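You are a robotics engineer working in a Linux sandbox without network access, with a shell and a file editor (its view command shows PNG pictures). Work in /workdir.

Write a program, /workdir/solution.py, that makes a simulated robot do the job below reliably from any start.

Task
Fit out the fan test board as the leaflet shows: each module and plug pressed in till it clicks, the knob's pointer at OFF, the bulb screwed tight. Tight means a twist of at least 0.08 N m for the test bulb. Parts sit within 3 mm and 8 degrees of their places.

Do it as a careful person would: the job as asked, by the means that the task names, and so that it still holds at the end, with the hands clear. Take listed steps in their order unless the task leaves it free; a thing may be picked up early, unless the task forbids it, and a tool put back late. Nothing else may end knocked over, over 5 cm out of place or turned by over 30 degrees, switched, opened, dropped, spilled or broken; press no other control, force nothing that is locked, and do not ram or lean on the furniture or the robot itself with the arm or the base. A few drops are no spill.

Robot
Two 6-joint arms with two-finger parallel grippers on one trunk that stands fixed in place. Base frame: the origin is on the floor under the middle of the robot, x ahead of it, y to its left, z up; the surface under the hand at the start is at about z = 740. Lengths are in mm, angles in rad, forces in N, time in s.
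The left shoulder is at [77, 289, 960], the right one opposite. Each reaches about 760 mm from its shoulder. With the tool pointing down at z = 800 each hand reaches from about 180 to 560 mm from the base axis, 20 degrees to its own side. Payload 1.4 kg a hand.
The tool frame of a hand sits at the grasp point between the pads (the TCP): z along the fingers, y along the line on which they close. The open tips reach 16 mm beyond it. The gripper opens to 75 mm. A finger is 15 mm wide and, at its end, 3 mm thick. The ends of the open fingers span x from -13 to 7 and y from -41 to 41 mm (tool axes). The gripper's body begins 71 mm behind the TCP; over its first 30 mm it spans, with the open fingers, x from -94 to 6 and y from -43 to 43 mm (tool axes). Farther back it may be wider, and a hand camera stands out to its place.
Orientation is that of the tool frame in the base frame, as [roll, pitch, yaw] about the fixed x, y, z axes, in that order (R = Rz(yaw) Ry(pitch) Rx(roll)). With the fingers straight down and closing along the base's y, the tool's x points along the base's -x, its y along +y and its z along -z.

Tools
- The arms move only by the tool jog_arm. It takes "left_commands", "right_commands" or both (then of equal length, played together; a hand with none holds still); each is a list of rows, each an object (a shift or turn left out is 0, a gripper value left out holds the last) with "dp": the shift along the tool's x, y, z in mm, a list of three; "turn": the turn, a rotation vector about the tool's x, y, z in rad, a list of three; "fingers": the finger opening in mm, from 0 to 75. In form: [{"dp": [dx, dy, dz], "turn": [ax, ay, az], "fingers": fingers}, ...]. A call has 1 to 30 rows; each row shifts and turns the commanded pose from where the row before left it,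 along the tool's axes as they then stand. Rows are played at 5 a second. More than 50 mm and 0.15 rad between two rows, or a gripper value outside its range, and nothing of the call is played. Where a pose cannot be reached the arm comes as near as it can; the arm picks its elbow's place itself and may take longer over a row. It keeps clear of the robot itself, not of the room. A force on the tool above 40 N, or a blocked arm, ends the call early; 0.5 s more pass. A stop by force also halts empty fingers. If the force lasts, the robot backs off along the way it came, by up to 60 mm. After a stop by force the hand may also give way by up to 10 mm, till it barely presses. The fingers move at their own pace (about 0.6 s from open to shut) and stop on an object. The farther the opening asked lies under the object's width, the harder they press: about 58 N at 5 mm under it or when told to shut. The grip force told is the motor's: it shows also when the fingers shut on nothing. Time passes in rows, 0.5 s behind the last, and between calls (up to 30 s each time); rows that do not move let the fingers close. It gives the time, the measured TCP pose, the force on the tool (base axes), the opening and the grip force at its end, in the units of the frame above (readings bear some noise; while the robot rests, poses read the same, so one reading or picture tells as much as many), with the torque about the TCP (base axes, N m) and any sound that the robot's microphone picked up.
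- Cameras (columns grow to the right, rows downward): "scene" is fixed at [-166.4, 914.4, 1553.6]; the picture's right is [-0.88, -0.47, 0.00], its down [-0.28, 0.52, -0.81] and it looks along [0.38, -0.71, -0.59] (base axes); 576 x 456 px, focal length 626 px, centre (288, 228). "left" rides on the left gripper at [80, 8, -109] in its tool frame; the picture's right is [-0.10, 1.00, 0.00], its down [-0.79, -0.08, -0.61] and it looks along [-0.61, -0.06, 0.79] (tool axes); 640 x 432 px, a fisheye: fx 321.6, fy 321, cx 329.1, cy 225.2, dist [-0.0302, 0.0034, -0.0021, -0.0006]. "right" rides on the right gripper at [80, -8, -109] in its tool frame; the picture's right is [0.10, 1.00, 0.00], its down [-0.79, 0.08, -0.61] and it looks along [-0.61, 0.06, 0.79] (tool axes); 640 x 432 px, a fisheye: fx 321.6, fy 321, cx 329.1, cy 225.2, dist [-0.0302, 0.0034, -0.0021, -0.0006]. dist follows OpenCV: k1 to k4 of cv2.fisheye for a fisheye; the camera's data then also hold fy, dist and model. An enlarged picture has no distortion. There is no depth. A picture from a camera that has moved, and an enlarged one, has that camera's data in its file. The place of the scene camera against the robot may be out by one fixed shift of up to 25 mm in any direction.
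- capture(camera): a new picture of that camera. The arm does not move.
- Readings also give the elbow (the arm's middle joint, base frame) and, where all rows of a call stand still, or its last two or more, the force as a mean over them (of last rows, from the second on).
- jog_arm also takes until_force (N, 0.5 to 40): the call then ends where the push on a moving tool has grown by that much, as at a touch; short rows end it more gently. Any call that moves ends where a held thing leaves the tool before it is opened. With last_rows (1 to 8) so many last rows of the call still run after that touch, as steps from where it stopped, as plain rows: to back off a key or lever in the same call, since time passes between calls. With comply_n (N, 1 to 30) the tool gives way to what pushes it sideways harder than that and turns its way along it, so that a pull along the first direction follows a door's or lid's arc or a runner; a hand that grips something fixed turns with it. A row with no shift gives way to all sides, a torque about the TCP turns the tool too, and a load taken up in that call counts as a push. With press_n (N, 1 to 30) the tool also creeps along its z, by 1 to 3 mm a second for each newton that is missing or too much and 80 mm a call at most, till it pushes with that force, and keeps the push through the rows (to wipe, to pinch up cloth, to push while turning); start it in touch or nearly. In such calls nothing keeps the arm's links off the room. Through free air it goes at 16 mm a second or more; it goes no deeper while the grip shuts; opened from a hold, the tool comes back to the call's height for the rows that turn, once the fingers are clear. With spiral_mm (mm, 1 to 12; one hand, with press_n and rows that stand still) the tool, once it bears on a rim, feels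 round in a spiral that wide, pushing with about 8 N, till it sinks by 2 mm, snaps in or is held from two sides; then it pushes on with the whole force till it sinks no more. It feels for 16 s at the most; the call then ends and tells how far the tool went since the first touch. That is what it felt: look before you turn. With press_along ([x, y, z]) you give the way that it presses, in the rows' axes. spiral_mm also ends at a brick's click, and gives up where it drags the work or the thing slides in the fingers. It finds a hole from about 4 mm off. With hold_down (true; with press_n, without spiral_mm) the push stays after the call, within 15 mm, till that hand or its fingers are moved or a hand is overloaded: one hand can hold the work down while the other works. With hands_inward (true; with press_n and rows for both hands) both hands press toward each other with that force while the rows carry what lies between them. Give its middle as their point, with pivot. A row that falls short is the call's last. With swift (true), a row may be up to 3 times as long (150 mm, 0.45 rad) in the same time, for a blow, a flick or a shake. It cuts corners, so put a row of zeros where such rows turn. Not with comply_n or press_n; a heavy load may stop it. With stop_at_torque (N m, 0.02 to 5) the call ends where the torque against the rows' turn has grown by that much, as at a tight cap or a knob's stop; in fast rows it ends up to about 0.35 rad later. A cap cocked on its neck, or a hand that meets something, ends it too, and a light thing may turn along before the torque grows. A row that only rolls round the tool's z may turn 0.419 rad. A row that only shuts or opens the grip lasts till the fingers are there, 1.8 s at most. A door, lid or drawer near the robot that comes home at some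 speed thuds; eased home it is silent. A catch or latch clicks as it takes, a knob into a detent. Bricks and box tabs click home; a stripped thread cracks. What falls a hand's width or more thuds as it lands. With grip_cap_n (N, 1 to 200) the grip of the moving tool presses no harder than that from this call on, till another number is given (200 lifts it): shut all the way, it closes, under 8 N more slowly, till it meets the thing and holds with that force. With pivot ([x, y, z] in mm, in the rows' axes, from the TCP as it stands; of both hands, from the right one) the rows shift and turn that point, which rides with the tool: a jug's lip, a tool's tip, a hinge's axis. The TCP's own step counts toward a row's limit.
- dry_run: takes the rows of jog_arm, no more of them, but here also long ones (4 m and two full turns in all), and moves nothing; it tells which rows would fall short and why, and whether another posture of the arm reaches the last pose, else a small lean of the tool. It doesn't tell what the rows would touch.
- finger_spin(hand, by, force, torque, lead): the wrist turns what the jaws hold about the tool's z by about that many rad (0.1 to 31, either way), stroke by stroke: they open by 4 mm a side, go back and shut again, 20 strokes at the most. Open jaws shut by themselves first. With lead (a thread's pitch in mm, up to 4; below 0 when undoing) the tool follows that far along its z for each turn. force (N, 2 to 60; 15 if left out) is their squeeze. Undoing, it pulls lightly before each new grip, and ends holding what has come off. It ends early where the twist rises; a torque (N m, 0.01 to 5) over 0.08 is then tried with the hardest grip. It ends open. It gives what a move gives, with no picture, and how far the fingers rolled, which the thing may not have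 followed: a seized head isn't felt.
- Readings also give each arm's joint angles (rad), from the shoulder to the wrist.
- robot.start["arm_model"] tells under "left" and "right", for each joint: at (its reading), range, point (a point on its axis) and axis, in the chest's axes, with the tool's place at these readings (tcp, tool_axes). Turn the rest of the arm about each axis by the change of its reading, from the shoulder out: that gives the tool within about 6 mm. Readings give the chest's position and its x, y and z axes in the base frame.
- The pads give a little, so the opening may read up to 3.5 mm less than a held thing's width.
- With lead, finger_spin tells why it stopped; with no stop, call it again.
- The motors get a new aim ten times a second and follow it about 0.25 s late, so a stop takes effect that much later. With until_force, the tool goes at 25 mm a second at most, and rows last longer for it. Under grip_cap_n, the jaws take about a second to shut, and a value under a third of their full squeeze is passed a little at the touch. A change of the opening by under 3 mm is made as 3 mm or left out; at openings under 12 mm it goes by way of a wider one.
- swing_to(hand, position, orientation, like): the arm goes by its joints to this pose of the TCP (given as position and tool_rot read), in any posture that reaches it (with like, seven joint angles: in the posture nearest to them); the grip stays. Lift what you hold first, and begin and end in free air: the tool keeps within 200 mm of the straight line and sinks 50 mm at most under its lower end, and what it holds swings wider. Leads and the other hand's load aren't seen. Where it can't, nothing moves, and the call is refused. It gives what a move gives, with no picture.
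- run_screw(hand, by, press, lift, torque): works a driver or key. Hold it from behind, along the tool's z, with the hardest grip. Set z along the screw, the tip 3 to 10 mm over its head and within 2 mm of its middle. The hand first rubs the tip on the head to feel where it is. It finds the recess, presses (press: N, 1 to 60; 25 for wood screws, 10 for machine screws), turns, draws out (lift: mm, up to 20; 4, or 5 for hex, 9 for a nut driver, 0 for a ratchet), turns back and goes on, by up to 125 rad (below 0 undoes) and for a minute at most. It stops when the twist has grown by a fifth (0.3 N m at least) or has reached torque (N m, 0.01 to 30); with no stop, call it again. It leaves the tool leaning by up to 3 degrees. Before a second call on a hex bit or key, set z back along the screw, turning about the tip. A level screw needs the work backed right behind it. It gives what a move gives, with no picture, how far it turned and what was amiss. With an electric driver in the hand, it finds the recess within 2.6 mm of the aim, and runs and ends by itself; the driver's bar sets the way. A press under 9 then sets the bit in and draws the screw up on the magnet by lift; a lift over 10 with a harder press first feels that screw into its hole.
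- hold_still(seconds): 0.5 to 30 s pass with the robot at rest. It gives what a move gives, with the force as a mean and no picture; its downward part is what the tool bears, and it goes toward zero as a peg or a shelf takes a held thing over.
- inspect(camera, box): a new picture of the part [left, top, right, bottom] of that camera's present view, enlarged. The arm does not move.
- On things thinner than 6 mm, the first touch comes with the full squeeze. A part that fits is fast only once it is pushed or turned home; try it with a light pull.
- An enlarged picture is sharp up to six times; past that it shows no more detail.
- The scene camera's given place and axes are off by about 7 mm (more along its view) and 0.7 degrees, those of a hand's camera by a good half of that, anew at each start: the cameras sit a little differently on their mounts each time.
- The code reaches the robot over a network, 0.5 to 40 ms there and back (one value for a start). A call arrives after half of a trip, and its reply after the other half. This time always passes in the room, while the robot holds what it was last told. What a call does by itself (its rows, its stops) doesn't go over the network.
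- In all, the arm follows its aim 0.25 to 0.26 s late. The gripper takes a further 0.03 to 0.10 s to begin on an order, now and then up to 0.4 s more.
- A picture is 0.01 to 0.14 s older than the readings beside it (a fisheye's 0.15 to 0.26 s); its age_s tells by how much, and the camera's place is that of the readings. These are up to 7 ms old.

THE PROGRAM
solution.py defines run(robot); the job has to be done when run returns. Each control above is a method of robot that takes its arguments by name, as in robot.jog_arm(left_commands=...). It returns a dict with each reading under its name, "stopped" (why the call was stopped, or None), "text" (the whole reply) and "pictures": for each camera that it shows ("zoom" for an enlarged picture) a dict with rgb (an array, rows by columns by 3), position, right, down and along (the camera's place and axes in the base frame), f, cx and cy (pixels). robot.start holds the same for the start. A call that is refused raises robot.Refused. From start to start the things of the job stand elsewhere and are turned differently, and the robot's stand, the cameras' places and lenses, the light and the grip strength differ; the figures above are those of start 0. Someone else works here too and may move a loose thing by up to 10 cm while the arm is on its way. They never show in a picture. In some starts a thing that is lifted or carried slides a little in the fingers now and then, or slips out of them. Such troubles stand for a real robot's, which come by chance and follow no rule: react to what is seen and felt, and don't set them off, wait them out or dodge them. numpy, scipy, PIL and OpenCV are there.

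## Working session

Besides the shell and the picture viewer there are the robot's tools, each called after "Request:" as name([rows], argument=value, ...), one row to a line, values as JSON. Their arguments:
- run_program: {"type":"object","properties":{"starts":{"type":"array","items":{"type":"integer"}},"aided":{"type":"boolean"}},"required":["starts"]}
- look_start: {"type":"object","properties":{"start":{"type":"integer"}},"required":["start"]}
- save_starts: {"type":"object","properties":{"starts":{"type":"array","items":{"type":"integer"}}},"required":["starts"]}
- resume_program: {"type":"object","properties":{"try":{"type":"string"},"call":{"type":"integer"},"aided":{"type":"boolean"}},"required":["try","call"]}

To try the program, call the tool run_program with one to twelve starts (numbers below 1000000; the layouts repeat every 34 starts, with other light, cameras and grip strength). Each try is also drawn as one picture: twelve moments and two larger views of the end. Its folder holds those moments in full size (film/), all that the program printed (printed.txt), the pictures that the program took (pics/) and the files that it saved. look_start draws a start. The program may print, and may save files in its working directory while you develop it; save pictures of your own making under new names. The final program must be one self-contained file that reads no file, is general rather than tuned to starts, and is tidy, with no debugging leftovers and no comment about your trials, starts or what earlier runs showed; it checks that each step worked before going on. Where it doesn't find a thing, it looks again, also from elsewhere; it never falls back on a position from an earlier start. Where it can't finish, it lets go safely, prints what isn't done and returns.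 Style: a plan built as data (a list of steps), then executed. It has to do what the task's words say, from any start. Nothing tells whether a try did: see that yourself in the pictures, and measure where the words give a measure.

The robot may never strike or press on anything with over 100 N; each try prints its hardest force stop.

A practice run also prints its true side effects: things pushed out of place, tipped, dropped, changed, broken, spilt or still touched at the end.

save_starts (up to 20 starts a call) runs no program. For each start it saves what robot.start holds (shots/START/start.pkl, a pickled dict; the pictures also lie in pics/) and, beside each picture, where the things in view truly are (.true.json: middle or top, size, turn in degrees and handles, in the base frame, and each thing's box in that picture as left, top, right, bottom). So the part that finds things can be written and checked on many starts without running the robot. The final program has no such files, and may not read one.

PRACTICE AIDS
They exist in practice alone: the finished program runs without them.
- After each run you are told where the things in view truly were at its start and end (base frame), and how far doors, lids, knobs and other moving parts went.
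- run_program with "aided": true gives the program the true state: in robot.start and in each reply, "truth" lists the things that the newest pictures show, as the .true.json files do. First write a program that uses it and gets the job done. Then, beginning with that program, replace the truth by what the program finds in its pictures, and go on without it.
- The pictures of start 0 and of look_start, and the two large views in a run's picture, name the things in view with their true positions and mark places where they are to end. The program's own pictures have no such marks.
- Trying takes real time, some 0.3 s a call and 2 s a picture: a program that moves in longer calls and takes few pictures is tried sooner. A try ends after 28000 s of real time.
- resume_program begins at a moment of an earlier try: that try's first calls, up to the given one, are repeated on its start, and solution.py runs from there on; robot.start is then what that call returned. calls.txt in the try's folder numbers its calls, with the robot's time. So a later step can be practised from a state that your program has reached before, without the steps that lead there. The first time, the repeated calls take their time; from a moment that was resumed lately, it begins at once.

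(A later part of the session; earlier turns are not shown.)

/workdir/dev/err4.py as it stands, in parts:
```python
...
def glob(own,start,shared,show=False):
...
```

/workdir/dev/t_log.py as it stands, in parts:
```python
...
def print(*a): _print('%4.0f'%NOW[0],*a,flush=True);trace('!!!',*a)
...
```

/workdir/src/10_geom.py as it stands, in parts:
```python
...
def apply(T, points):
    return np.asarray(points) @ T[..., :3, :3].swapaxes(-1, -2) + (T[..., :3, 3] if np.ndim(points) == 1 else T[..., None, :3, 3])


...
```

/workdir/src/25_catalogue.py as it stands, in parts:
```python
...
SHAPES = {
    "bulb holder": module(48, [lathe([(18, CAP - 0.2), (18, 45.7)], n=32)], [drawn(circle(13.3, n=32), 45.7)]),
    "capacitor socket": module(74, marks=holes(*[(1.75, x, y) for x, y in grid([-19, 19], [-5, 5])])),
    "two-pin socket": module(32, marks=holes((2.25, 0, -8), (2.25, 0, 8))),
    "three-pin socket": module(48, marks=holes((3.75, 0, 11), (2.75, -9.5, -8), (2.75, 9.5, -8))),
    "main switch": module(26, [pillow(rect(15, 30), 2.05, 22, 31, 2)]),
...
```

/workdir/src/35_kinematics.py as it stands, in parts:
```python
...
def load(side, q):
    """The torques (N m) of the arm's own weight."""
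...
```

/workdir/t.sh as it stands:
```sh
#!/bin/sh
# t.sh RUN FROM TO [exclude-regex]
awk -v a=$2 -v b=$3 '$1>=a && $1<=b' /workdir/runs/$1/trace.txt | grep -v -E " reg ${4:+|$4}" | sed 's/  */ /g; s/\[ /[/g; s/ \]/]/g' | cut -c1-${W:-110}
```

Request:
run_program(starts=[48,26,7,19,22])

```text
start 48: the program ran to its end; ended at 3274 s after 1596 calls; force stops 0; side effects: tb neon on the floor; picture: runs/039_start48/film.png
truly, at the start (base frame, mm): bulb holder middle [574.0, 348.0, 763.0], turned 31.0 degrees; capacitor socket middle [467.0, 292.0, 753.0], turned -169.0 degrees; two-pin socket middle [360.0, 86.0, 753.0], turned -52.0 degrees; three-pin socket middle [437.0, 384.0, 753.0], turned -157.0 degrees; main switch middle [407.0, 175.0, 755.0], turned 57.0 degrees; fuse base middle [380.0, 300.0, 753.0], turned -117.0 degrees; pilot lamp middle [521.0, -353.0, 756.0], turned 133.0 degrees; rocker switch middle [670.0, 189.0, 755.0], turned -156.0 degrees; rocker switch middle [442.0, -5.0, 755.0], turned 153.0 degrees; rocker switch middle [423.0, -87.0, 755.0], turned -158.0 degrees; fan regulator middle [438.0, 96.0, 759.0], turned -176.0 degrees; test bulb middle [777.0, -190.0, 776.0], turned -133.0 degrees; fuse carrier middle [484.0, -234.0, 749.0], turned 113.0 degrees; regulator knob middle [428.0, -239.0, 749.0], turned 126.0 degrees; test capacitor middle [565.0, -315.0, 752.0], turned -87.0 degrees; test capacitor middle [418.0, -197.0, 752.0], turned 175.0 degrees
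truly, at the end (base frame, mm): bulb holder middle [611.0, 182.0, 787.0], turned 90.0 degrees; capacitor socket middle [611.0, 102.0, 778.0], turned -90.0 degrees; two-pin socket middle [611.0, 26.0, 778.0], turned -90.0 degrees; three-pin socket middle [611.0, -38.0, 778.0], turned -90.0 degrees; main switch middle [541.0, 194.0, 779.0], turned 90.0 degrees; fuse base middle [541.0, 158.0, 778.0], turned -90.0 degrees; pilot lamp middle [541.0, 122.0, 780.0], turned 90.0 degrees; rocker switch middle [541.0, 20.0, 780.0], turned 90.0 degrees; rocker switch middle [541.0, 51.0, 779.0], turned 90.0 degrees; rocker switch middle [541.0, 82.0, 779.0], turned -90.0 degrees; fan regulator middle [541.0, -38.0, 783.0], turned 90.0 degrees; test bulb middle [611.0, 182.0, 828.0], turned -99.0 degrees; fuse carrier middle [541.0, 158.0, 795.0], turned 90.0 degrees; regulator knob middle [541.0, -38.0, 801.0], turned -89.0 degrees; test capacitor middle [611.0, 83.0, 807.0], turned 90.0 degrees; test capacitor middle [611.0, 121.0, 807.0], turned -90.0 degrees
 269 CHAOS drop capacitor socket [570. 168. 867.]
 271 capacitor socket: the capacitor socket has slipped out
 602 CHAOS drop pilot lamp [418.  76. 853.]
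 604 pilot lamp: the pilot lamp has slipped out
 654 pilot lamp: the fingers missed the pilot lamp
 774 CHAOS drop rocker switch [452.   4. 844.]
 776 rocker switch: the rocker switch has slipped out
1055 CHAOS drop fan regulator [487.   9. 878.]
1057 fan regulator: the fan regulator has slipped out
1213 CHAOS slide bulb [-1.3  0.  -1.2  0.   6.7  0. ]
1956 neon tester: the neon tester isn't where it was
2080 neon tester: the neon tester isn't found
2190 neon tester: the neon tester isn't found
2298 neon tester: the neon tester isn't found
2406 neon tester: the neon tester isn't found
2515 neon tester: the neon tester isn't found
2622 neon tester: the neon tester isn't found
2730 neon tester: the neon tester isn't found
2839 neon tester: the neon tester isn't found
2950 neon tester: the neon tester isn't found
3062 neon tester: the neon tester isn't found
3174 neon tester: the neon tester isn't found
3174 FAILED neon tester Trouble("the neon tester couldn't be fitted")
3216 CHAOS slide three-pin plug [ 1.5  0.  -1.   0.  -6.   0. ]
3269 All parts are fitted.
3274 cpu 400 rss 496 clicks 16

start 26: the program ran to its end; ended at 2426 s after 1276 calls; force stops 0; side effects: none; picture: runs/039_start26/film.png
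truly, at the start (base frame, mm): bulb holder middle [746.0, 287.0, 763.0], turned 74.0 degrees; capacitor socket middle [500.0, 288.0, 753.0], turned 15.0 degrees; two-pin socket middle [376.0, -373.0, 753.0], turned -118.0 degrees; three-pin socket middle [393.0, 205.0, 753.0], turned -143.0 degrees; main switch middle [347.0, -58.0, 755.0], turned -32.0 degrees; fuse base middle [395.0, -161.0, 753.0], turned -38.0 degrees; pilot lamp middle [386.0, -237.0, 756.0], turned 156.0 degrees; rocker switch middle [440.0, -52.0, 755.0], turned 28.0 degrees; rocker switch middle [590.0, 205.0, 755.0], turned 15.0 degrees; rocker switch middle [675.0, -2.0, 755.0], turned -50.0 degrees; fan regulator middle [480.0, 205.0, 759.0], turned 49.0 degrees; test bulb middle [746.0, -261.0, 776.0], turned -31.0 degrees; fuse carrier middle [457.0, 10.0, 749.0], turned -31.0 degrees; regulator knob middle [394.0, -473.0, 749.0], turned -36.0 degrees; test capacitor middle [696.0, -398.0, 752.0], turned -121.0 degrees; test capacitor middle [576.0, -220.0, 752.0], turned 79.0 degrees
truly, at the end (base frame, mm): bulb holder middle [611.0, 82.0, 787.0], turned 90.0 degrees; capacitor socket middle [611.0, 2.0, 778.0], turned -90.0 degrees; two-pin socket middle [611.0, -74.0, 778.0], turned -90.0 degrees; three-pin socket middle [611.0, -138.0, 778.0], turned -90.0 degrees; main switch middle [541.0, 94.0, 779.0], turned -90.0 degrees; fuse base middle [541.0, 58.0, 778.0], turned -90.0 degrees; pilot lamp middle [541.0, 22.0, 780.0], turned -90.0 degrees; rocker switch middle [541.0, -18.0, 780.0], turned 90.0 degrees; rocker switch middle [541.0, -80.0, 779.0], turned -90.0 degrees; rocker switch middle [541.0, -49.0, 779.0], turned -90.0 degrees; fan regulator middle [541.0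, -138.0, 783.0], turned -90.0 degrees; test bulb middle [611.0, 82.0, 828.0], turned -6.0 degrees; fuse carrier middle [541.0, 58.0, 795.0], turned -90.0 degrees; regulator knob middle [541.0, -138.0, 801.0], turned -90.0 degrees; test capacitor middle [611.0, -17.0, 807.0], turned 90.0 degrees; test capacitor middle [611.0, 21.0, 807.0], turned -90.0 degrees
 320 bulb holder: the rocker switch isn't seen in the fingers
 408 CHAOS drop capacitor socket [468. 286. 806.]
 409 capacitor socket: the capacitor socket has slipped out
 735 CHAOS drop main switch [457.  28. 821.]
 737 main switch: the main switch has slipped out
 931 CHAOS drop rocker switch [523.  -9. 840.]
 934 rocker switch: the rocker switch has slipped out
1126 rocker switch: the rocker switch isn't found
1166 rocker switch: the rocker switch isn't where it was
1328 CHAOS drop rocker switch [582. 206. 852.]
1331 rocker switch: the rocker switch has slipped out
1818 CHAOS drop fuse carrier [370. -22. 823.]
1820 fuse carrier: the fuse carrier has slipped out
1851 CHAOS slide fuse carrier [ 2.7  0.  -2.6  0.   0.3  0. ]
1975 CHAOS slide knob [ 1.4  0.  -4.1  0.   2.1  0. ]
2112 capacitor: out of reach
2421 All parts are fitted.
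2426 cpu 303 rss 482 clicks 17

start 7: the program ran to its end; ended at 3285 s after 1511 calls; force stops 0; side effects: tb fuse on the floor; picture: runs/039_start7/film.png
truly, at the start (base frame, mm): bulb holder middle [549.0, 327.0, 763.0], turned -41.0 degrees; capacitor socket middle [426.0, 20.0, 753.0], turned 22.0 degrees; two-pin socket middle [484.0, -425.0, 753.0], turned 82.0 degrees; three-pin socket middle [455.0, 166.0, 753.0], turned 175.0 degrees; main switch middle [424.0, -81.0, 755.0], turned -13.0 degrees; fuse base middle [411.0, 304.0, 753.0], turned 33.0 degrees; pilot lamp middle [440.0, -347.0, 756.0], turned 10.0 degrees; rocker switch middle [384.0, -159.0, 755.0], turned -177.0 degrees; rocker switch middle [376.0, 117.0, 755.0], turned 140.0 degrees; rocker switch middle [360.0, -287.0, 755.0], turned -68.0 degrees; fan regulator middle [377.0, 234.0, 759.0], turned -4.0 degrees; test bulb middle [639.0, -306.0, 782.0], turned -86.0 degrees; fuse carrier middle [331.0, -30.0, 749.0], turned -11.0 degrees; regulator knob middle [452.0, -208.0, 749.0], turned -23.0 degrees; test capacitor middle [412.0, -224.0, 752.0], turned -69.0 degrees; test capacitor middle [681.0, -14.0, 752.0], turned 80.0 degrees
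truly, at the end (base frame, mm): bulb holder middle [611.0, 132.0, 787.0], turned -90.0 degrees; capacitor socket middle [611.0, 52.0, 778.0], turned -90.0 degrees; two-pin socket middle [611.0, -24.0, 778.0], turned 90.0 degrees; three-pin socket middle [611.0, -88.0, 777.0], turned -90.0 degrees; main switch middle [541.0, 144.0, 779.0], turned 90.0 degrees; fuse base middle [541.0, 108.0, 778.0], turned 90.0 degrees; pilot lamp middle [541.0, 72.0, 780.0], turned 90.0 degrees; rocker switch middle [541.0, -30.0, 779.0], turned -90.0 degrees; rocker switch middle [541.0, 1.0, 779.0], turned 90.0 degrees; rocker switch middle [541.0, 32.0, 779.0], turned -90.0 degrees; fan regulator middle [541.0, -88.0, 783.0], turned -90.0 degrees; test bulb middle [611.0, 132.0, 828.0], turned 63.0 degrees; fuse carrier middle [135.0, -290.0, 9.0], turned -33.0 degrees; regulator knob middle [541.0, -88.0, 801.0], turned -91.0 degrees; test capacitor middle [611.0, 71.0, 807.0], turned 90.0 degrees; test capacitor middle [611.0, 33.0, 807.0], turned -90.0 degrees
 302 CHAOS slide capacitor [-2.   0.  -0.2  0.   7.7  0. ]
 368 capacitor socket: the capacitor socket isn't where it was
 395 CHAOS drop capacitor socket [417.  54. 806.]
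 397 capacitor socket: the capacitor socket has slipped out
 534 CHAOS slide three-pin socket [-1.2  0.  -1.5  0.   2.   0. ]
 856 CHAOS drop fan regulator [523.  16. 867.]
 858 fan regulator: the fan regulator has slipped out
1156 CHAOS drop bulb [666.  25. 876.]
1158 bulb: the bulb has slipped out
1558 fuse carrier: the fuse carrier isn't where it was
1737 fuse carrier: the fingers missed the fuse carrier
1763 fuse carrier: the fingers missed the fuse carrier
1788 fuse carrier: the fingers missed the fuse carrier
1826 fuse carrier: the fingers missed the fuse carrier
1865 fuse carrier: the fingers missed the fuse carrier
1886 fuse carrier: the fuse carrier isn't where it was
2044 fuse carrier: the fuse carrier isn't found
2153 fuse carrier: the fuse carrier isn't found
2263 fuse carrier: the fuse carrier isn't found
2370 fuse carrier: the fuse carrier isn't found
2478 fuse carrier: the fuse carrier isn't found
2478 FAILED fuse carrier Trouble("the fuse carrier couldn't be fitted")
2643 CHAOS drop capacitor [526. 211. 820.]
2645 capacitor: the capacitor has slipped out
2977 CHAOS drop three-pin plug [ 457. -152.  973.]
2979 three-pin plug: the three-pin plug has slipped out
3280 All parts are fitted.
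3285 cpu 682 rss 524 clicks 16

start 19: the program ran to its end; ended at 2331 s after 1261 calls; force stops 0; side effects: none; picture: runs/039_start19/film.png
truly, at the start (base frame, mm): bulb holder middle [328.0, 207.0, 763.0], turned 46.0 degrees; capacitor socket middle [538.0, 339.0, 753.0], turned 55.0 degrees; two-pin socket middle [307.0, -126.0, 753.0], turned 160.0 degrees; three-pin socket middle [345.0, 367.0, 753.0], turned 102.0 degrees; main switch middle [249.0, -92.0, 755.0], turned 21.0 degrees; fuse base middle [257.0, 109.0, 753.0], turned -91.0 degrees; pilot lamp middle [308.0, -303.0, 756.0], turned 167.0 degrees; rocker switch middle [325.0, 96.0, 755.0], turned 88.0 degrees; rocker switch middle [263.0, -20.0, 755.0], turned 112.0 degrees; rocker switch middle [339.0, 18.0, 755.0], turned 164.0 degrees; fan regulator middle [434.0, 276.0, 759.0], turned -71.0 degrees; test bulb middle [383.0, -72.0, 776.0], turned -104.0 degrees; fuse carrier middle [599.0, -193.0, 749.0], turned -174.0 degrees; regulator knob middle [362.0, -224.0, 749.0], turned 112.0 degrees; test capacitor middle [484.0, -396.0, 752.0], turned 8.0 degrees; test capacitor middle [468.0, -118.0, 752.0], turned -90.0 degrees
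truly, at the end (base frame, mm): bulb holder middle [511.0, 182.0, 787.0], turned -90.0 degrees; capacitor socket middle [511.0, 102.0, 778.0], turned -90.0 degrees; two-pin socket middle [511.0, 26.0, 778.0], turned -90.0 degrees; three-pin socket middle [511.0, -38.0, 778.0], turned -90.0 degrees; main switch middle [441.0, 194.0, 779.0], turned 90.0 degrees; fuse base middle [441.0, 158.0, 778.0], turned -90.0 degrees; pilot lamp middle [441.0, 122.0, 780.0], turned -90.0 degrees; rocker switch middle [441.0, 51.0, 779.0], turned 90.0 degrees; rocker switch middle [441.0, 82.0, 780.0], turned 90.0 degrees; rocker switch middle [441.0, 20.0, 779.0], turned 90.0 degrees; fan regulator middle [441.0, -38.0, 783.0], turned -90.0 degrees; test bulb middle [511.0, 182.0, 828.0], turned -109.0 degrees; fuse carrier middle [441.0, 158.0, 795.0], turned 90.0 degrees; regulator knob middle [441.0, -38.0, 801.0], turned -89.0 degrees; test capacitor middle [511.0, 121.0, 807.0], turned 90.0 degrees; test capacitor middle [511.0, 83.0, 807.0], turned 90.0 degrees
 192 bulb holder: the bulb holder isn't where it was
 392 CHAOS drop capacitor socket [545. 300. 804.]
 394 capacitor socket: the capacitor socket has slipped out
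 548 CHAOS slide capacitor socket [ 1.2  0.  -1.7  0.   3.6  0. ]
 768 CHAOS drop pilot lamp [ 308. -169.  791.]
 770 pilot lamp: the pilot lamp has slipped out
 986 CHAOS slide rocker switch [ 0.9  0.  -2.3  0.   3.   0. ]
1024 CHAOS drop rocker switch [328.  88. 835.]
1026 rocker switch: the rocker switch has slipped out
1922 capacitor: the capacitor isn't found
2131 CHAOS drop neon tester [435. -83. 851.]
2133 neon tester: the neon tester has slipped out
2234 CHAOS drop three-pin plug [ 571. -349.  823.]
2236 three-pin plug: the three-pin plug has slipped out
2326 All parts are fitted.
2331 cpu 197 rss 472 clicks 17

start 22: the program ran to its end; ended at 1955 s after 1130 calls; force stops 1, the hardest at 40 N; side effects: none; picture: runs/039_start22/film.png
truly, at the start (base frame, mm): bulb holder middle [592.0, 339.0, 763.0], turned -53.0 degrees; capacitor socket middle [377.0, 207.0, 753.0], turned -62.0 degrees; two-pin socket middle [454.0, -236.0, 753.0], turned -101.0 degrees; three-pin socket middle [679.0, 161.0, 753.0], turned -92.0 degrees; main switch middle [454.0, 142.0, 755.0], turned -110.0 degrees; fuse base middle [437.0, -159.0, 753.0], turned 94.0 degrees; pilot lamp middle [461.0, -85.0, 756.0], turned 149.0 degrees; rocker switch middle [394.0, -84.0, 755.0], turned -84.0 degrees; rocker switch middle [684.0, 253.0, 755.0], turned -176.0 degrees; rocker switch middle [371.0, 24.0, 755.0], turned -12.0 degrees; fan regulator middle [463.0, 284.0, 759.0], turned -17.0 degrees; test bulb middle [691.0, -244.0, 776.0], turned 49.0 degrees; fuse carrier middle [514.0, -316.0, 749.0], turned 47.0 degrees; regulator knob middle [543.0, -395.0, 749.0], turned 30.0 degrees; test capacitor middle [363.0, -245.0, 752.0], turned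 -157.0 degrees; test capacitor middle [520.0, -107.0, 758.0], turned 90.0 degrees
truly, at the end (base frame, mm): bulb holder middle [611.0, 182.0, 787.0], turned -90.0 degrees; capacitor socket middle [611.0, 102.0, 778.0], turned -90.0 degrees; two-pin socket middle [611.0, 26.0, 778.0], turned -90.0 degrees; three-pin socket middle [611.0, -38.0, 778.0], turned -90.0 degrees; main switch middle [541.0, 194.0, 779.0], turned -90.0 degrees; fuse base middle [541.0, 158.0, 778.0], turned 90.0 degrees; pilot lamp middle [541.0, 122.0, 780.0], turned 90.0 degrees; rocker switch middle [541.0, 51.0, 780.0], turned -90.0 degrees; rocker switch middle [541.0, 20.0, 779.0], turned 90.0 degrees; rocker switch middle [541.0, 82.0, 779.0], turned 90.0 degrees; fan regulator middle [541.0, -38.0, 783.0], turned -90.0 degrees; test bulb middle [611.0, 182.0, 828.0], turned 89.0 degrees; fuse carrier middle [541.0, 158.0, 795.0], turned 90.0 degrees; regulator knob middle [541.0, -38.0, 801.0], turned -89.0 degrees; test capacitor middle [611.0, 121.0, 807.0], turned -90.0 degrees; test capacitor middle [611.0, 83.0, 807.0], turned -90.0 degrees
 175 CHAOS slide bulb holder [-3.2  0.  -2.8  0.   7.2  0. ]
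 220 CHAOS drop capacitor socket [406. 194. 804.]
 222 capacitor socket: the capacitor socket has slipped out
 364 CHAOS drop three-pin socket [677. 169. 798.]
 366 three-pin socket: the three-pin socket has slipped out
 530 CHAOS drop fuse base [ 450. -149.  820.]
 532 fuse base: the fuse base has slipped out
 883 CHAOS drop bulb [ 580. -109.  866.]
 885 bulb: the bulb has slipped out
 918 CHAOS slide bulb [ 0.9  0.  -3.6  0.  12.4  0. ]
1649 CHAOS drop neon tester [574.  30. 890.]
1651 neon tester: the neon tester has slipped out
1949 All parts are fitted.
1954 cpu 88 rss 466 clicks 17
```

```bash
cd /workdir; ./t.sh 039_start48 1880 2085 | cut -c1-200; echo; grep -n "HEARD" runs/039_start48/trace.txt runs/039_start7/trace.txt; ./t.sh 039_start7 1500 1900 | cut -c1-200
```

```text
1884 at grip [-0.4 1. -0.9 0. -0.1 0.2] 32.5 23.0
1892 held 0.74 shown 0.70 [-0.7 -0.3 0.9 -0. -0.7 -0.4] 
1892 carry ['enter 0.7']
1903 vantage 1.78 right [-0.2 -0.9 0.4] 340.0
1904 held 0.71 shown 0.70 [0. 0.3 0.2 -0.6 0.2 -0.1] 
1904 seen [0.9 1.3 17.6 0.3 0.2 0.4]
1912 settled 0.6 [0.4 -0.1 1.3 -0.8 0. -0.]
1912 held 0.73 shown 0.70 [-0.1 -0.3 -0.2 0.2 -0.2 0.] 
1912 seen [0.5 0.5 1.8 -0.8 -0.2 -0.]
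1917 settled 4.2 [1.7 -0.5 1.1 -1.1 -0.5 -0.]
1917 held 0.73 shown 0.71 [-0. 0.2 0. 0. -0. 0.1] 
1917 seen [1.3 -0.2 0.3 -1. -0.4 -0.2]
1922 settled 2.4 [0.6 -0.4 -0.8 -1.1 -0.2 -0.2]
1922 held 0.72 shown 0.70 [0. 0. 0.1 0.3 0.1 0.4] 
1922 seen [1.6 -0.6 0.5 -1.2 -0.4 -0.7]
1925 settled 0.5 [-0. -0.2 0.3 -0.7 -0.4 -0.1]
1925 held 0.74 shown 0.71 [-0. -0.1 -0.1 -0.2 -0.1 -0.2] 
1925 seen [-0.4 -0.8 0.4 -0.6 -0.5 0.2]
1929 settled 0.8 [-0.1 -0.3 0.5 -0.5 -0.5 0.3]
1932 leaned [0.2 -2.1 -1.9 -0.2 -0.4 0.2]
1934 leaned [-0.2 -2.6 -5.8 -0.4 -0.4 0.1]
1937 F 13 [-0. -2.1 5.6 -0.1 -0.3 -0.2] -1 
1939 F 20 [0.6 -0.8 1.4 -0.1 -0.3 -0.1] 0 
1948 ===== neon tester
1948 neon tester left cost 0.7 44@-98 w22 
1956 again 0.08: 0.00 0.00
1956 again 0.08: 0.00 0.00
1956 locate 0.08 shown 1.00 [1.4 4.1 1.3 0. -0.3 -1.9]
1956 !!! neon tester: the neon tester isn't where it was
1959 vantage 0.97 left [-0. -0. 1.] 320.0
1959 found 0 [] missing ['neon tester']
1959 found 0 [] missing ['neon tester']
1971 vantage 0.89 right [0. -0. 1.] 320.0
1971 found 0 [] missing ['neon tester']
1971 found 0 [] missing ['neon tester']
1981 vantage 1.17 left [0. 0. 1.] 252.0
1981 found 0 [] missing ['neon tester']
1981 found 0 [] missing ['neon tester']
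1993 vantage 1.15 right [-0. 0. 1.] 252.0
1993 found 0 [] missing ['neon tester']
1993 found 0 [] missing ['neon tester']
1997 vantage 1.03 right [-0. 0. 1.] 320.0
2003 vantage -2.28 right [-0.5 -0.5 0.7] 320.0
2005 vantage -0.43 right [-0.8 -0.5 0.4] 320.0
2008 vantage -0.26 right [-0.8 -0.2 0.5] 320.0
2014 vantage 0.37 right [-0.2 0.1 1.] 320.0
2016 vantage 1.06 right [-0. 0. 1.] 320.0
2020 vantage 1.06 right [-0. 0. 1.] 320.0
2022 vantage 0.85 right [-0. 0. 1.] 320.0
2028 vantage -0.50 right [-0.8 0. 0.5] 320.0
2039 vantage 0.92 left [-0. -0. 1.] 320.0
2049 vantage -2.14 left [-0.1 0.2 1.] 370.0
2056 vantage -0.63 left [-0.8 0.2 0.5] 370.0
2060 vantage -0.27 left [-0.8 0.2 0.5] 320.0
2066 vantage -0.20 left [-0. 0. 1.] 320.0
2069 vantage 1.03 left [-0. 0. 1.] 320.0
2072 vantage 1.06 left [-0. 0. 1.] 320.0
2074 vantage 0.74 left [-0.2 0.2 1.] 320.0
2080 vantage -0.47 left [-0.8 -0.2 0.5] 320.0
2080 found 0 [] missing ['neon tester']
2080 seen neon tester 0.46 0.37 [532. -269. 745.] 0.8 True True
2080 found 0 [] missing ['neon tester']
2080 !!! neon tester: the neon tester isn't found

runs/039_start48/trace.txt:200: 604 HEARD thud
runs/039_start48/trace.txt:269: 775 HEARD thud
runs/039_start7/trace.txt:296: 858 HEARD thud
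runs/039_start7/trace.txt:355:1157 HEARD thud
runs/039_start7/trace.txt:515:1825 HEARD pop
runs/039_start7/trace.txt:822:2978 HEARD thud
1502 stroke 40 [-0.1 -0.3 -0.3 0.2 0.4 0.6] 0
1504 stroke 60 [-0.6 -0.1 -0.6 -0.2 0.5 0.8] 0
1509 in seat 0.76 shown 0.78 [-0.2 -0. -0.5 -0.3 1.2 -0.]
1512 at grip [0.3 1.2 -0.1 0.1 0.1 0.1] 58.4 44.0
1518 stroke 20 [2.7 0. -0.3 -0.4 -0.4 1.] 0
1521 in seat 0.76 shown 0.77 [-0.3 -0. -0.8 -0.4 1.6 0.]
1524 at grip [-0.1 -0.2 0. -0.1 0.1 0.] 58.4 44.0
1534 stroke 20 [1.7 -0.5 -0.2 -0.1 -0.3 1.] 0
1537 in seat 0.76 shown 0.78 [-0.3 -0. -0.5 -0.4 1.4 0.]
1544 at grip [-1.4 -0.4 0.4 -0.5 0.5 -0.3] 58.4 44.0
1548 ===== fuse carrier
1548 fuse carrier right cost 0.8 0@51 w38 
1558 again 0.12: 0.00 0.00
1558 again 0.12: 0.00 0.00
1558 locate 0.12 shown 1.00 [-2.8 -1.8 1.8 -0.2 -0.4 1.]
1558 !!! fuse carrier: the fuse carrier isn't where it was
1563 vantage 0.93 right [0. -0. 1.] 320.0
1563 found 0 [] missing ['fuse carrier']
1563 found 0 [] missing ['fuse carrier']
1572 vantage 0.94 left [0. 0. 1.] 320.0
1572 found 0 [] missing ['fuse carrier']
1572 found 0 [] missing ['fuse carrier']
1584 vantage 1.16 right [-0. 0. 1.] 252.0
1584 found 0 [] missing ['fuse carrier']
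1584 found 0 [] missing ['fuse carrier']
1596 vantage 1.15 left [0. 0. 1.] 252.0
1596 found 0 [] missing ['fuse carrier']
1596 found 0 [] missing ['fuse carrier']
1609 vantage 0.90 right [-0. 0. 1.] 320.0
1614 vantage -2.19 right [-0.4 -0.6 0.7] 320.0
1616 vantage -0.44 right [-0.7 -0.7 0.4] 320.0
1618 vantage -0.26 right [-0.7 -0.4 0.5] 320.0
1624 vantage 0.57 right [-0. 0. 1.] 320.0
1626 vantage 0.87 right [-0. 0. 1.] 320.0
1629 vantage 1.05 right [-0. 0. 1.] 320.0
1631 vantage 1.02 right [-0. 0. 1.] 320.0
1637 vantage -0.50 right [-0.8 0. 0.5] 320.0
1649 vantage 0.89 left [-0. -0. 1.] 320.0
1654 vantage -2.19 left [-0.4 0.6 0.7] 320.0
1656 vantage -0.46 left [-0.8 0.5 0.4] 320.0
1660 vantage -0.26 left [-0.8 0.2 0.5] 320.0
1666 vantage -0.31 left [-0. -0. 1.] 320.0
1670 vantage 1.03 left [-0. -0. 1.] 320.0
1673 vantage 1.05 left [-0. -0. 1.] 320.0
1675 vantage 1.02 left [-0. -0. 1.] 320.0
1681 vantage -0.50 left [-0.8 -0. 0.5] 320.0
1681 found 0 [] missing ['fuse carrier']
1681 seen fuse carrier 0.51 0.47 [619. -114. 777.] 1.0 True True
1681 seen fuse carrier 0.51 0.47 [619. -114. 777.] 1.0 True True
1681 found 1 [('fuse carrier', [619.0, -114.0, 777.0])] missing []
1681 late fuse carrier 1.7
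1681 fuse carrier right cost 8.3 57@77 w39 FETCH
1719 vantage 0.62 right [-0.6 -0.4 0.7] 220.0
1719 locate 0.64 shown 0.42 [-1.9 0.8 -0.2 -1.4 -1.8 -1.]
1719 fuse carrier right cost 7.9 58@83 w38 FETCH
1735 at grip [-0.6 0.8 -0.1 0.8 0. 0.3] 50.2 38.352753
1736 gap 24.4
1737 !!! fuse carrier: the fingers missed the fuse carrier
1740 tight fuse carrier 0.5 bare 0.6
1740 fuse carrier right cost 9.5 17@38 w39 FETCH
1752 again 0.58: 0.36 0.64
1752 again 0.58: 0.45 0.55
1752 locate 0.58 shown 0.76 [1.7 1.2 0.4 6.2 -1.7 -1.1]
1761 at grip [0.5 0.1 0.2 0.3 0.2 0.1] 53.2 38.530758
1762 gap 24.4
1763 !!! fuse carrier: the fingers missed the fuse carrier
1766 fuse carrier right cost 8.5 44@-38 w39 FETCH
1773 vantage 0.81 right [-0.2 0.1 1.] 300.0
1773 again 0.52: 0.43 0.92
1773 locate 0.93 shown 0.25 [-7.2 14.2 -0.2 8.1 10.9 -177.]
1773 fuse carrier right cost 9.7 43@64 w40 FETCH
1787 at grip [0.4 -0.8 -0.2 0.7 0.2 -0.1] 56.0 39.88667
1788 gap 26.4
1788 !!! fuse carrier: the fingers missed the fuse carrier
1791 tight fuse carrier -0.0 bare 0.1
1791 fuse carrier right cost 10.0 41@29 w20 FETCH
1806 vantage 0.79 right [-0.2 0.1 1.] 220.0
1806 locate 0.70 shown 0.40 [5.5 1. 1.7 -0.1 -0.5 0.]
1806 fuse carrier right cost 9.4 45@17 w20 FETCH
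1824 at grip [-1. -1.1 -0.4 -0.1 0.2 -0.1] 30.0 20.332947
1825 HEARD pop
1825 gap 6.0
1826 !!! fuse carrier: the fingers missed the fuse carrier
1829 tight fuse carrier 0.2 bare 0.3
1829 fuse carrier right cost 9.8 68@11 w20 FETCH
1845 vantage 0.67 right [-0.2 0.1 1.] 220.0
1845 locate 0.71 shown 0.45 [0.2 0.5 1.8 0.3 -1.2 0.4]
1845 fuse carrier right cost 8.9 68@3 w21 FETCH
1863 at grip [-0.7 -0.9 -0.5 0.1 -0. -0.] 33.0 20.68784
1864 gap 6.0
1865 !!! fuse carrier: the fingers missed the fuse carrier
1868 tight fuse carrier 0.6 bare 0.6
1868 fuse carrier left cost 9.4 72@1 w21 FETCH
1886 vantage 0.33 left [-0.8 0.5 0.4] 220.0
1886 again 0.28: 0.00 0.00
1886 again 0.28: 0.00 0.00
1886 locate 0.28 shown 0.33 [6.2 9.3 2.8 0.4 -4.7 3.1]
1886 !!! fuse carrier: the fuse carrier isn't where it was
1898 vantage -0.46 right [-0.2 0.1 1.] 320.0
1898 found 0 [] missing ['fuse carrier']
1898 seen fuse carrier 0.46 0.40 [523. -100. 789.] 0.94 True True
1898 seen fuse carrier 0.49 0.45 [744. -189. 753.] 0.56 False True
1898 found 0 [] missing ['fuse carrier']
```

```bash
cd /workdir; python3 - <<'E'
import pickle,numpy as np
from dev.lib import *
for r,kind in (('039_start48','neon tester'),('039_start7','fuse carrier')):
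    b,R,F,E,W=pickle.load(open(f'runs/{r}/found.pkl','rb'))
    print(r,b[:3,3].round(),[(n,apply(p,SHAPES[n].centre).round()) for n,p in F if n==kind])
E
ls runs/039_start48 runs/039_start48/film; grep -n "=====\|!!!\|HEARD" runs/039_start7/trace.txt | head -40;  cat dev/k4.py | head -30
```

```text
039_start48 [580.  94. 780.] [('neon tester', array([363.,  34., 759.]))]
039_start7 [576.  34. 780.] [('fuse carrier', array([332., -28., 747.]))]
runs/039_start48:
calls.txt
film
film.png
found.pkl
log.pkl
pics
printed.txt
solution.py
trace.txt

runs/039_start48/film:
00_0s.png
01_61s.png
02_162s.png
03_277s.png
04_539s.png
05_818s.png
06_1137s.png
07_1403s.png
08_1919s.png
09_2366s.png
10_3084s.png
11_3274s.png
32: 163 ===== bulb holder
70: 302 !!! CHAOS slide capacitor [-2.   0.  -0.2  0.   7.7  0. ]
93: 363 ===== capacitor socket
98: 368 !!! capacitor socket: the capacitor socket isn't where it was
108: 395 !!! CHAOS drop capacitor socket [417.  54. 806.]
109: 397 !!! capacitor socket: the capacitor socket has slipped out
139: 481 ===== two-pin socket
155: 515 ===== three-pin socket
161: 534 !!! CHAOS slide three-pin socket [-1.2  0.  -1.5  0.   2.   0. ]
179: 584 ===== main switch
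204: 638 ===== fuse base
220: 667 ===== pilot lamp
238: 712 ===== rocker switch
255: 751 ===== rocker switch
272: 796 ===== rocker switch
289: 840 ===== fan regulator
295: 856 !!! CHAOS drop fan regulator [523.  16. 867.]
296: 858 HEARD thud
297: 858 !!! fan regulator: the fan regulator has slipped out
346:1130 ===== bulb
354:1156 !!! CHAOS drop bulb [666.  25. 876.]
355:1157 HEARD thud
356:1158 !!! bulb: the bulb has slipped out
445:1548 ===== fuse carrier
450:1558 !!! fuse carrier: the fuse carrier isn't where it was
492:1737 !!! fuse carrier: the fingers missed the fuse carrier
500:1763 !!! fuse carrier: the fingers missed the fuse carrier
508:1788 !!! fuse carrier: the fingers missed the fuse carrier
515:1825 HEARD pop
517:1826 !!! fuse carrier: the fingers missed the fuse carrier
525:1865 !!! fuse carrier: the fingers missed the fuse carrier
532:1886 !!! fuse carrier: the fuse carrier isn't where it was
569:2044 !!! fuse carrier: the fuse carrier isn't found
590:2153 !!! fuse carrier: the fuse carrier isn't found
612:2263 !!! fuse carrier: the fuse carrier isn't found
635:2370 !!! fuse carrier: the fuse carrier isn't found
658:2478 !!! fuse carrier: the fuse carrier isn't found
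659:2478 !!! FAILED fuse carrier Trouble("the fuse carrier couldn't be fitted")
660:2478 ===== knob
676:2537 ===== capacitor
"""RUN kind t..: crops with fitted overlay of the nearest such part (pose as believed after the shot)"""
from dev.rv import *
run,kind=sys.argv[1:3];ims=[]
for t in sys.argv[3:]:
    L,V=views(run,float(t)-.6,float(t)+.6);S=L['shots']
    for v in V:
        n=next(i for i,s in enumerate(S) if s is v.shot)
        cand=[p for s in S[n+1:n+2]+S[n:n+1] for kd,p in s['parts'] if kd==kind]
        if not cand: cand=[p for s in S[n+1:n+12] for kd,p in s['parts'] if kd==kind]
        sh=SHAPES[kind];pose=min(cand,key=lambda p:norm(v.pixels(apply(p,sh.centre))-v.size/2))
        c=v.pixels(apply(pose,sh.centre));r=1.2*sh.radius*v.f/norm(apply(pose,sh.centre)-v.eye)
        M=np.array([[190/r,0,190-c[0]*190/r],[0,190/r,190-c[1]*190/r]]);im=cv2.warpAffine(v.rgb[...,::-1],M,(380,380),flags=cv2.INTER_CUBIC)
        if os.environ.get('O'):
            idx,_=sh.seen_from(apply(inv(pose),v.eye));uv=v.pixels(apply(pose,sh.points[idx]))@M[:,:2].T+M[:,2]
            for u in uv: cv2.circle(im,(int(u[0]),int(u[1])),1,(0,0,255),-1)
        cv2.putText(im,'%d %s'%(v.shot['time'],v.shot['hand'][0]),(3,14),0,.5,(0,0,255),1);ims.append(im)
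ims+=[ims[0]*0]*(-len(ims)%4);cv2.imwrite('tmp/m.png',np.vstack([np.hstack(ims[i:i+4]) for i in range(0,len(ims),4)]))
```

View /workdir/runs/039_start7/film.png

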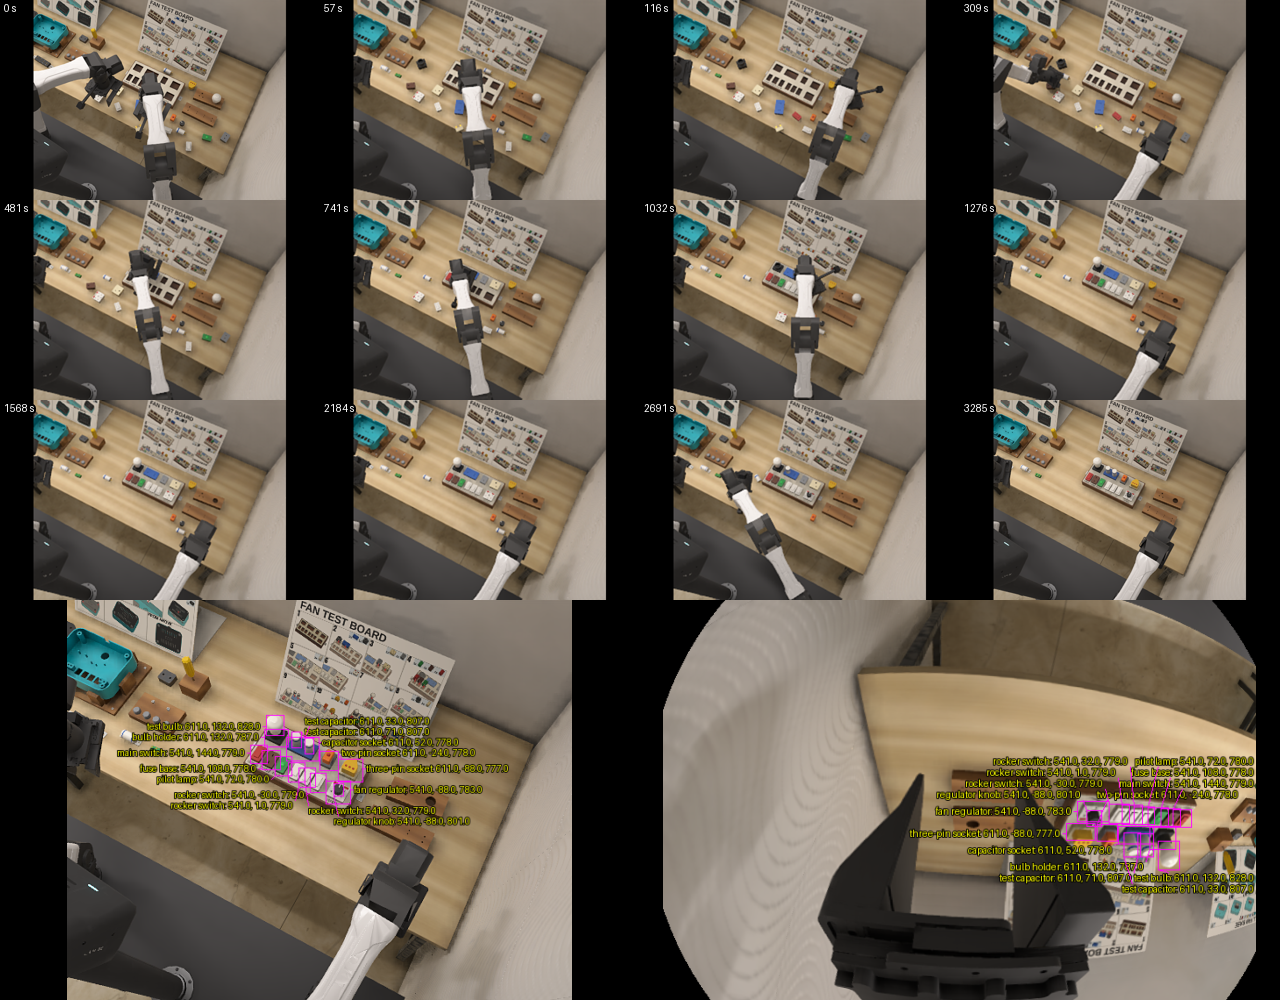

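```bash
cd /workdir; python3 - <<'E'
import cv2,glob,numpy as np
ims=[]
for r,sel in (('039_start7',(3,4,5,6)),('039_start48',(2,3,4,5,6,7))):
    fs=sorted(glob.glob(f'runs/{r}/film/*.png'))
    for k in sel:
        im=cv2.imread(fs[k]); im=im[130:400,60:460].copy(); cv2.putText(im,fs[k].split('/')[-1],(3,14),0,.5,(0,0,255),1); ims.append(im)
ims+=[ims[0]*0]*(-len(ims)%4)
cv2.imwrite('tmp/m.png',np.vstack([np.hstack(ims[i:i+4]) for i in range(0,len(ims),4)]))
E
./t.sh 039_start7 840 1130 | grep -v "seen \[\|settled\|held\|reg \|leaned" | cut -c1-160
```

```text
 840 ===== fan regulator
 840 fan regulator right cost 1.1 45@87 w48 
 845 locate 0.79 shown 1.00 [-1.1 -0.8 -2. -0.2 -0.1 -0.2]
 849 at grip [-0.2 -0.9 -0.7 -0.3 0.1 -0.1] 63.6 48.0
 852 carry ['enter 0.8']
 856 !!! CHAOS drop fan regulator [523. 16. 867.]
 858 HEARD thud
 858 !!! fan regulator: the fan regulator has slipped out
 870 vantage -0.59 left [-0.2 -0.1 1.] 320.0
 870 found 0 [] missing ['fan regulator']
 870 found 0 [] missing ['fan regulator']
 898 vantage -0.62 right [-0.2 0.1 1.] 320.0
 898 found 0 [] missing ['fan regulator']
 898 found 0 [] missing ['fan regulator']
 941 vantage -0.44 left [-0. -0. 1.] 252.0
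 941 found 0 [] missing ['fan regulator']
 941 found 0 [] missing ['fan regulator']
 985 vantage -0.52 right [-0.2 0.1 1.] 252.0
 985 found 0 [] missing ['fan regulator']
 985 found 0 [] missing ['fan regulator']
1017 vantage 1.07 right [-0. 0. 1.] 320.0
1022 vantage -2.19 right [-0.4 -0.6 0.7] 320.0
1024 vantage -0.44 right [-0.7 -0.7 0.4] 320.0
1027 vantage -0.26 right [-0.7 -0.4 0.5] 320.0
1032 vantage 0.57 right [-0. 0. 1.] 320.0
1035 vantage 0.87 right [-0. 0. 1.] 320.0
1037 vantage 1.05 right [-0. 0. 1.] 320.0
1040 vantage 1.02 right [-0. 0. 1.] 320.0
1046 vantage -0.50 right [-0.8 0. 0.5] 320.0
1058 vantage 0.72 left [-0. -0. 1.] 320.0
1062 vantage -2.19 left [-0.4 0.6 0.7] 320.0
1065 vantage -0.44 left [-0.7 0.7 0.4] 320.0
1067 vantage -0.26 left [-0.7 0.4 0.5] 320.0
1072 vantage -0.26 left [-0. -0. 1.] 320.0
1076 vantage 1.03 left [-0. -0. 1.] 320.0
1079 vantage 1.05 left [-0. -0. 1.] 320.0
1082 vantage 1.02 left [-0. -0. 1.] 320.0
1088 vantage -0.50 left [-0.8 -0. 0.5] 320.0
1088 found 1 [('fan regulator', [385.0, -11.0, 759.0])] missing []
1088 fan regulator right cost 0.6 22@6 w48 
1096 locate 0.82 shown 1.00 [-0.2 0.2 -0.8 0. -0.5 0.1]
1100 at grip [0.8 -1. 0.4 -0.2 0.1 -0.2] 64.0 48.0
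1103 carry ['enter 0.3']
1122 F 13 [0.2 0.1 1.8 0. -0. 0.2] -1 
1124 F 20 [0.1 -0.2 1.6 -0.1 0. 0.1] -1 
1125 F 25 [-0.2 0.3 0.4 -0. 0.1 0.2] 0 
1130 ===== bulb
1130 bulb right cost 1.1 59@29 w44 
```

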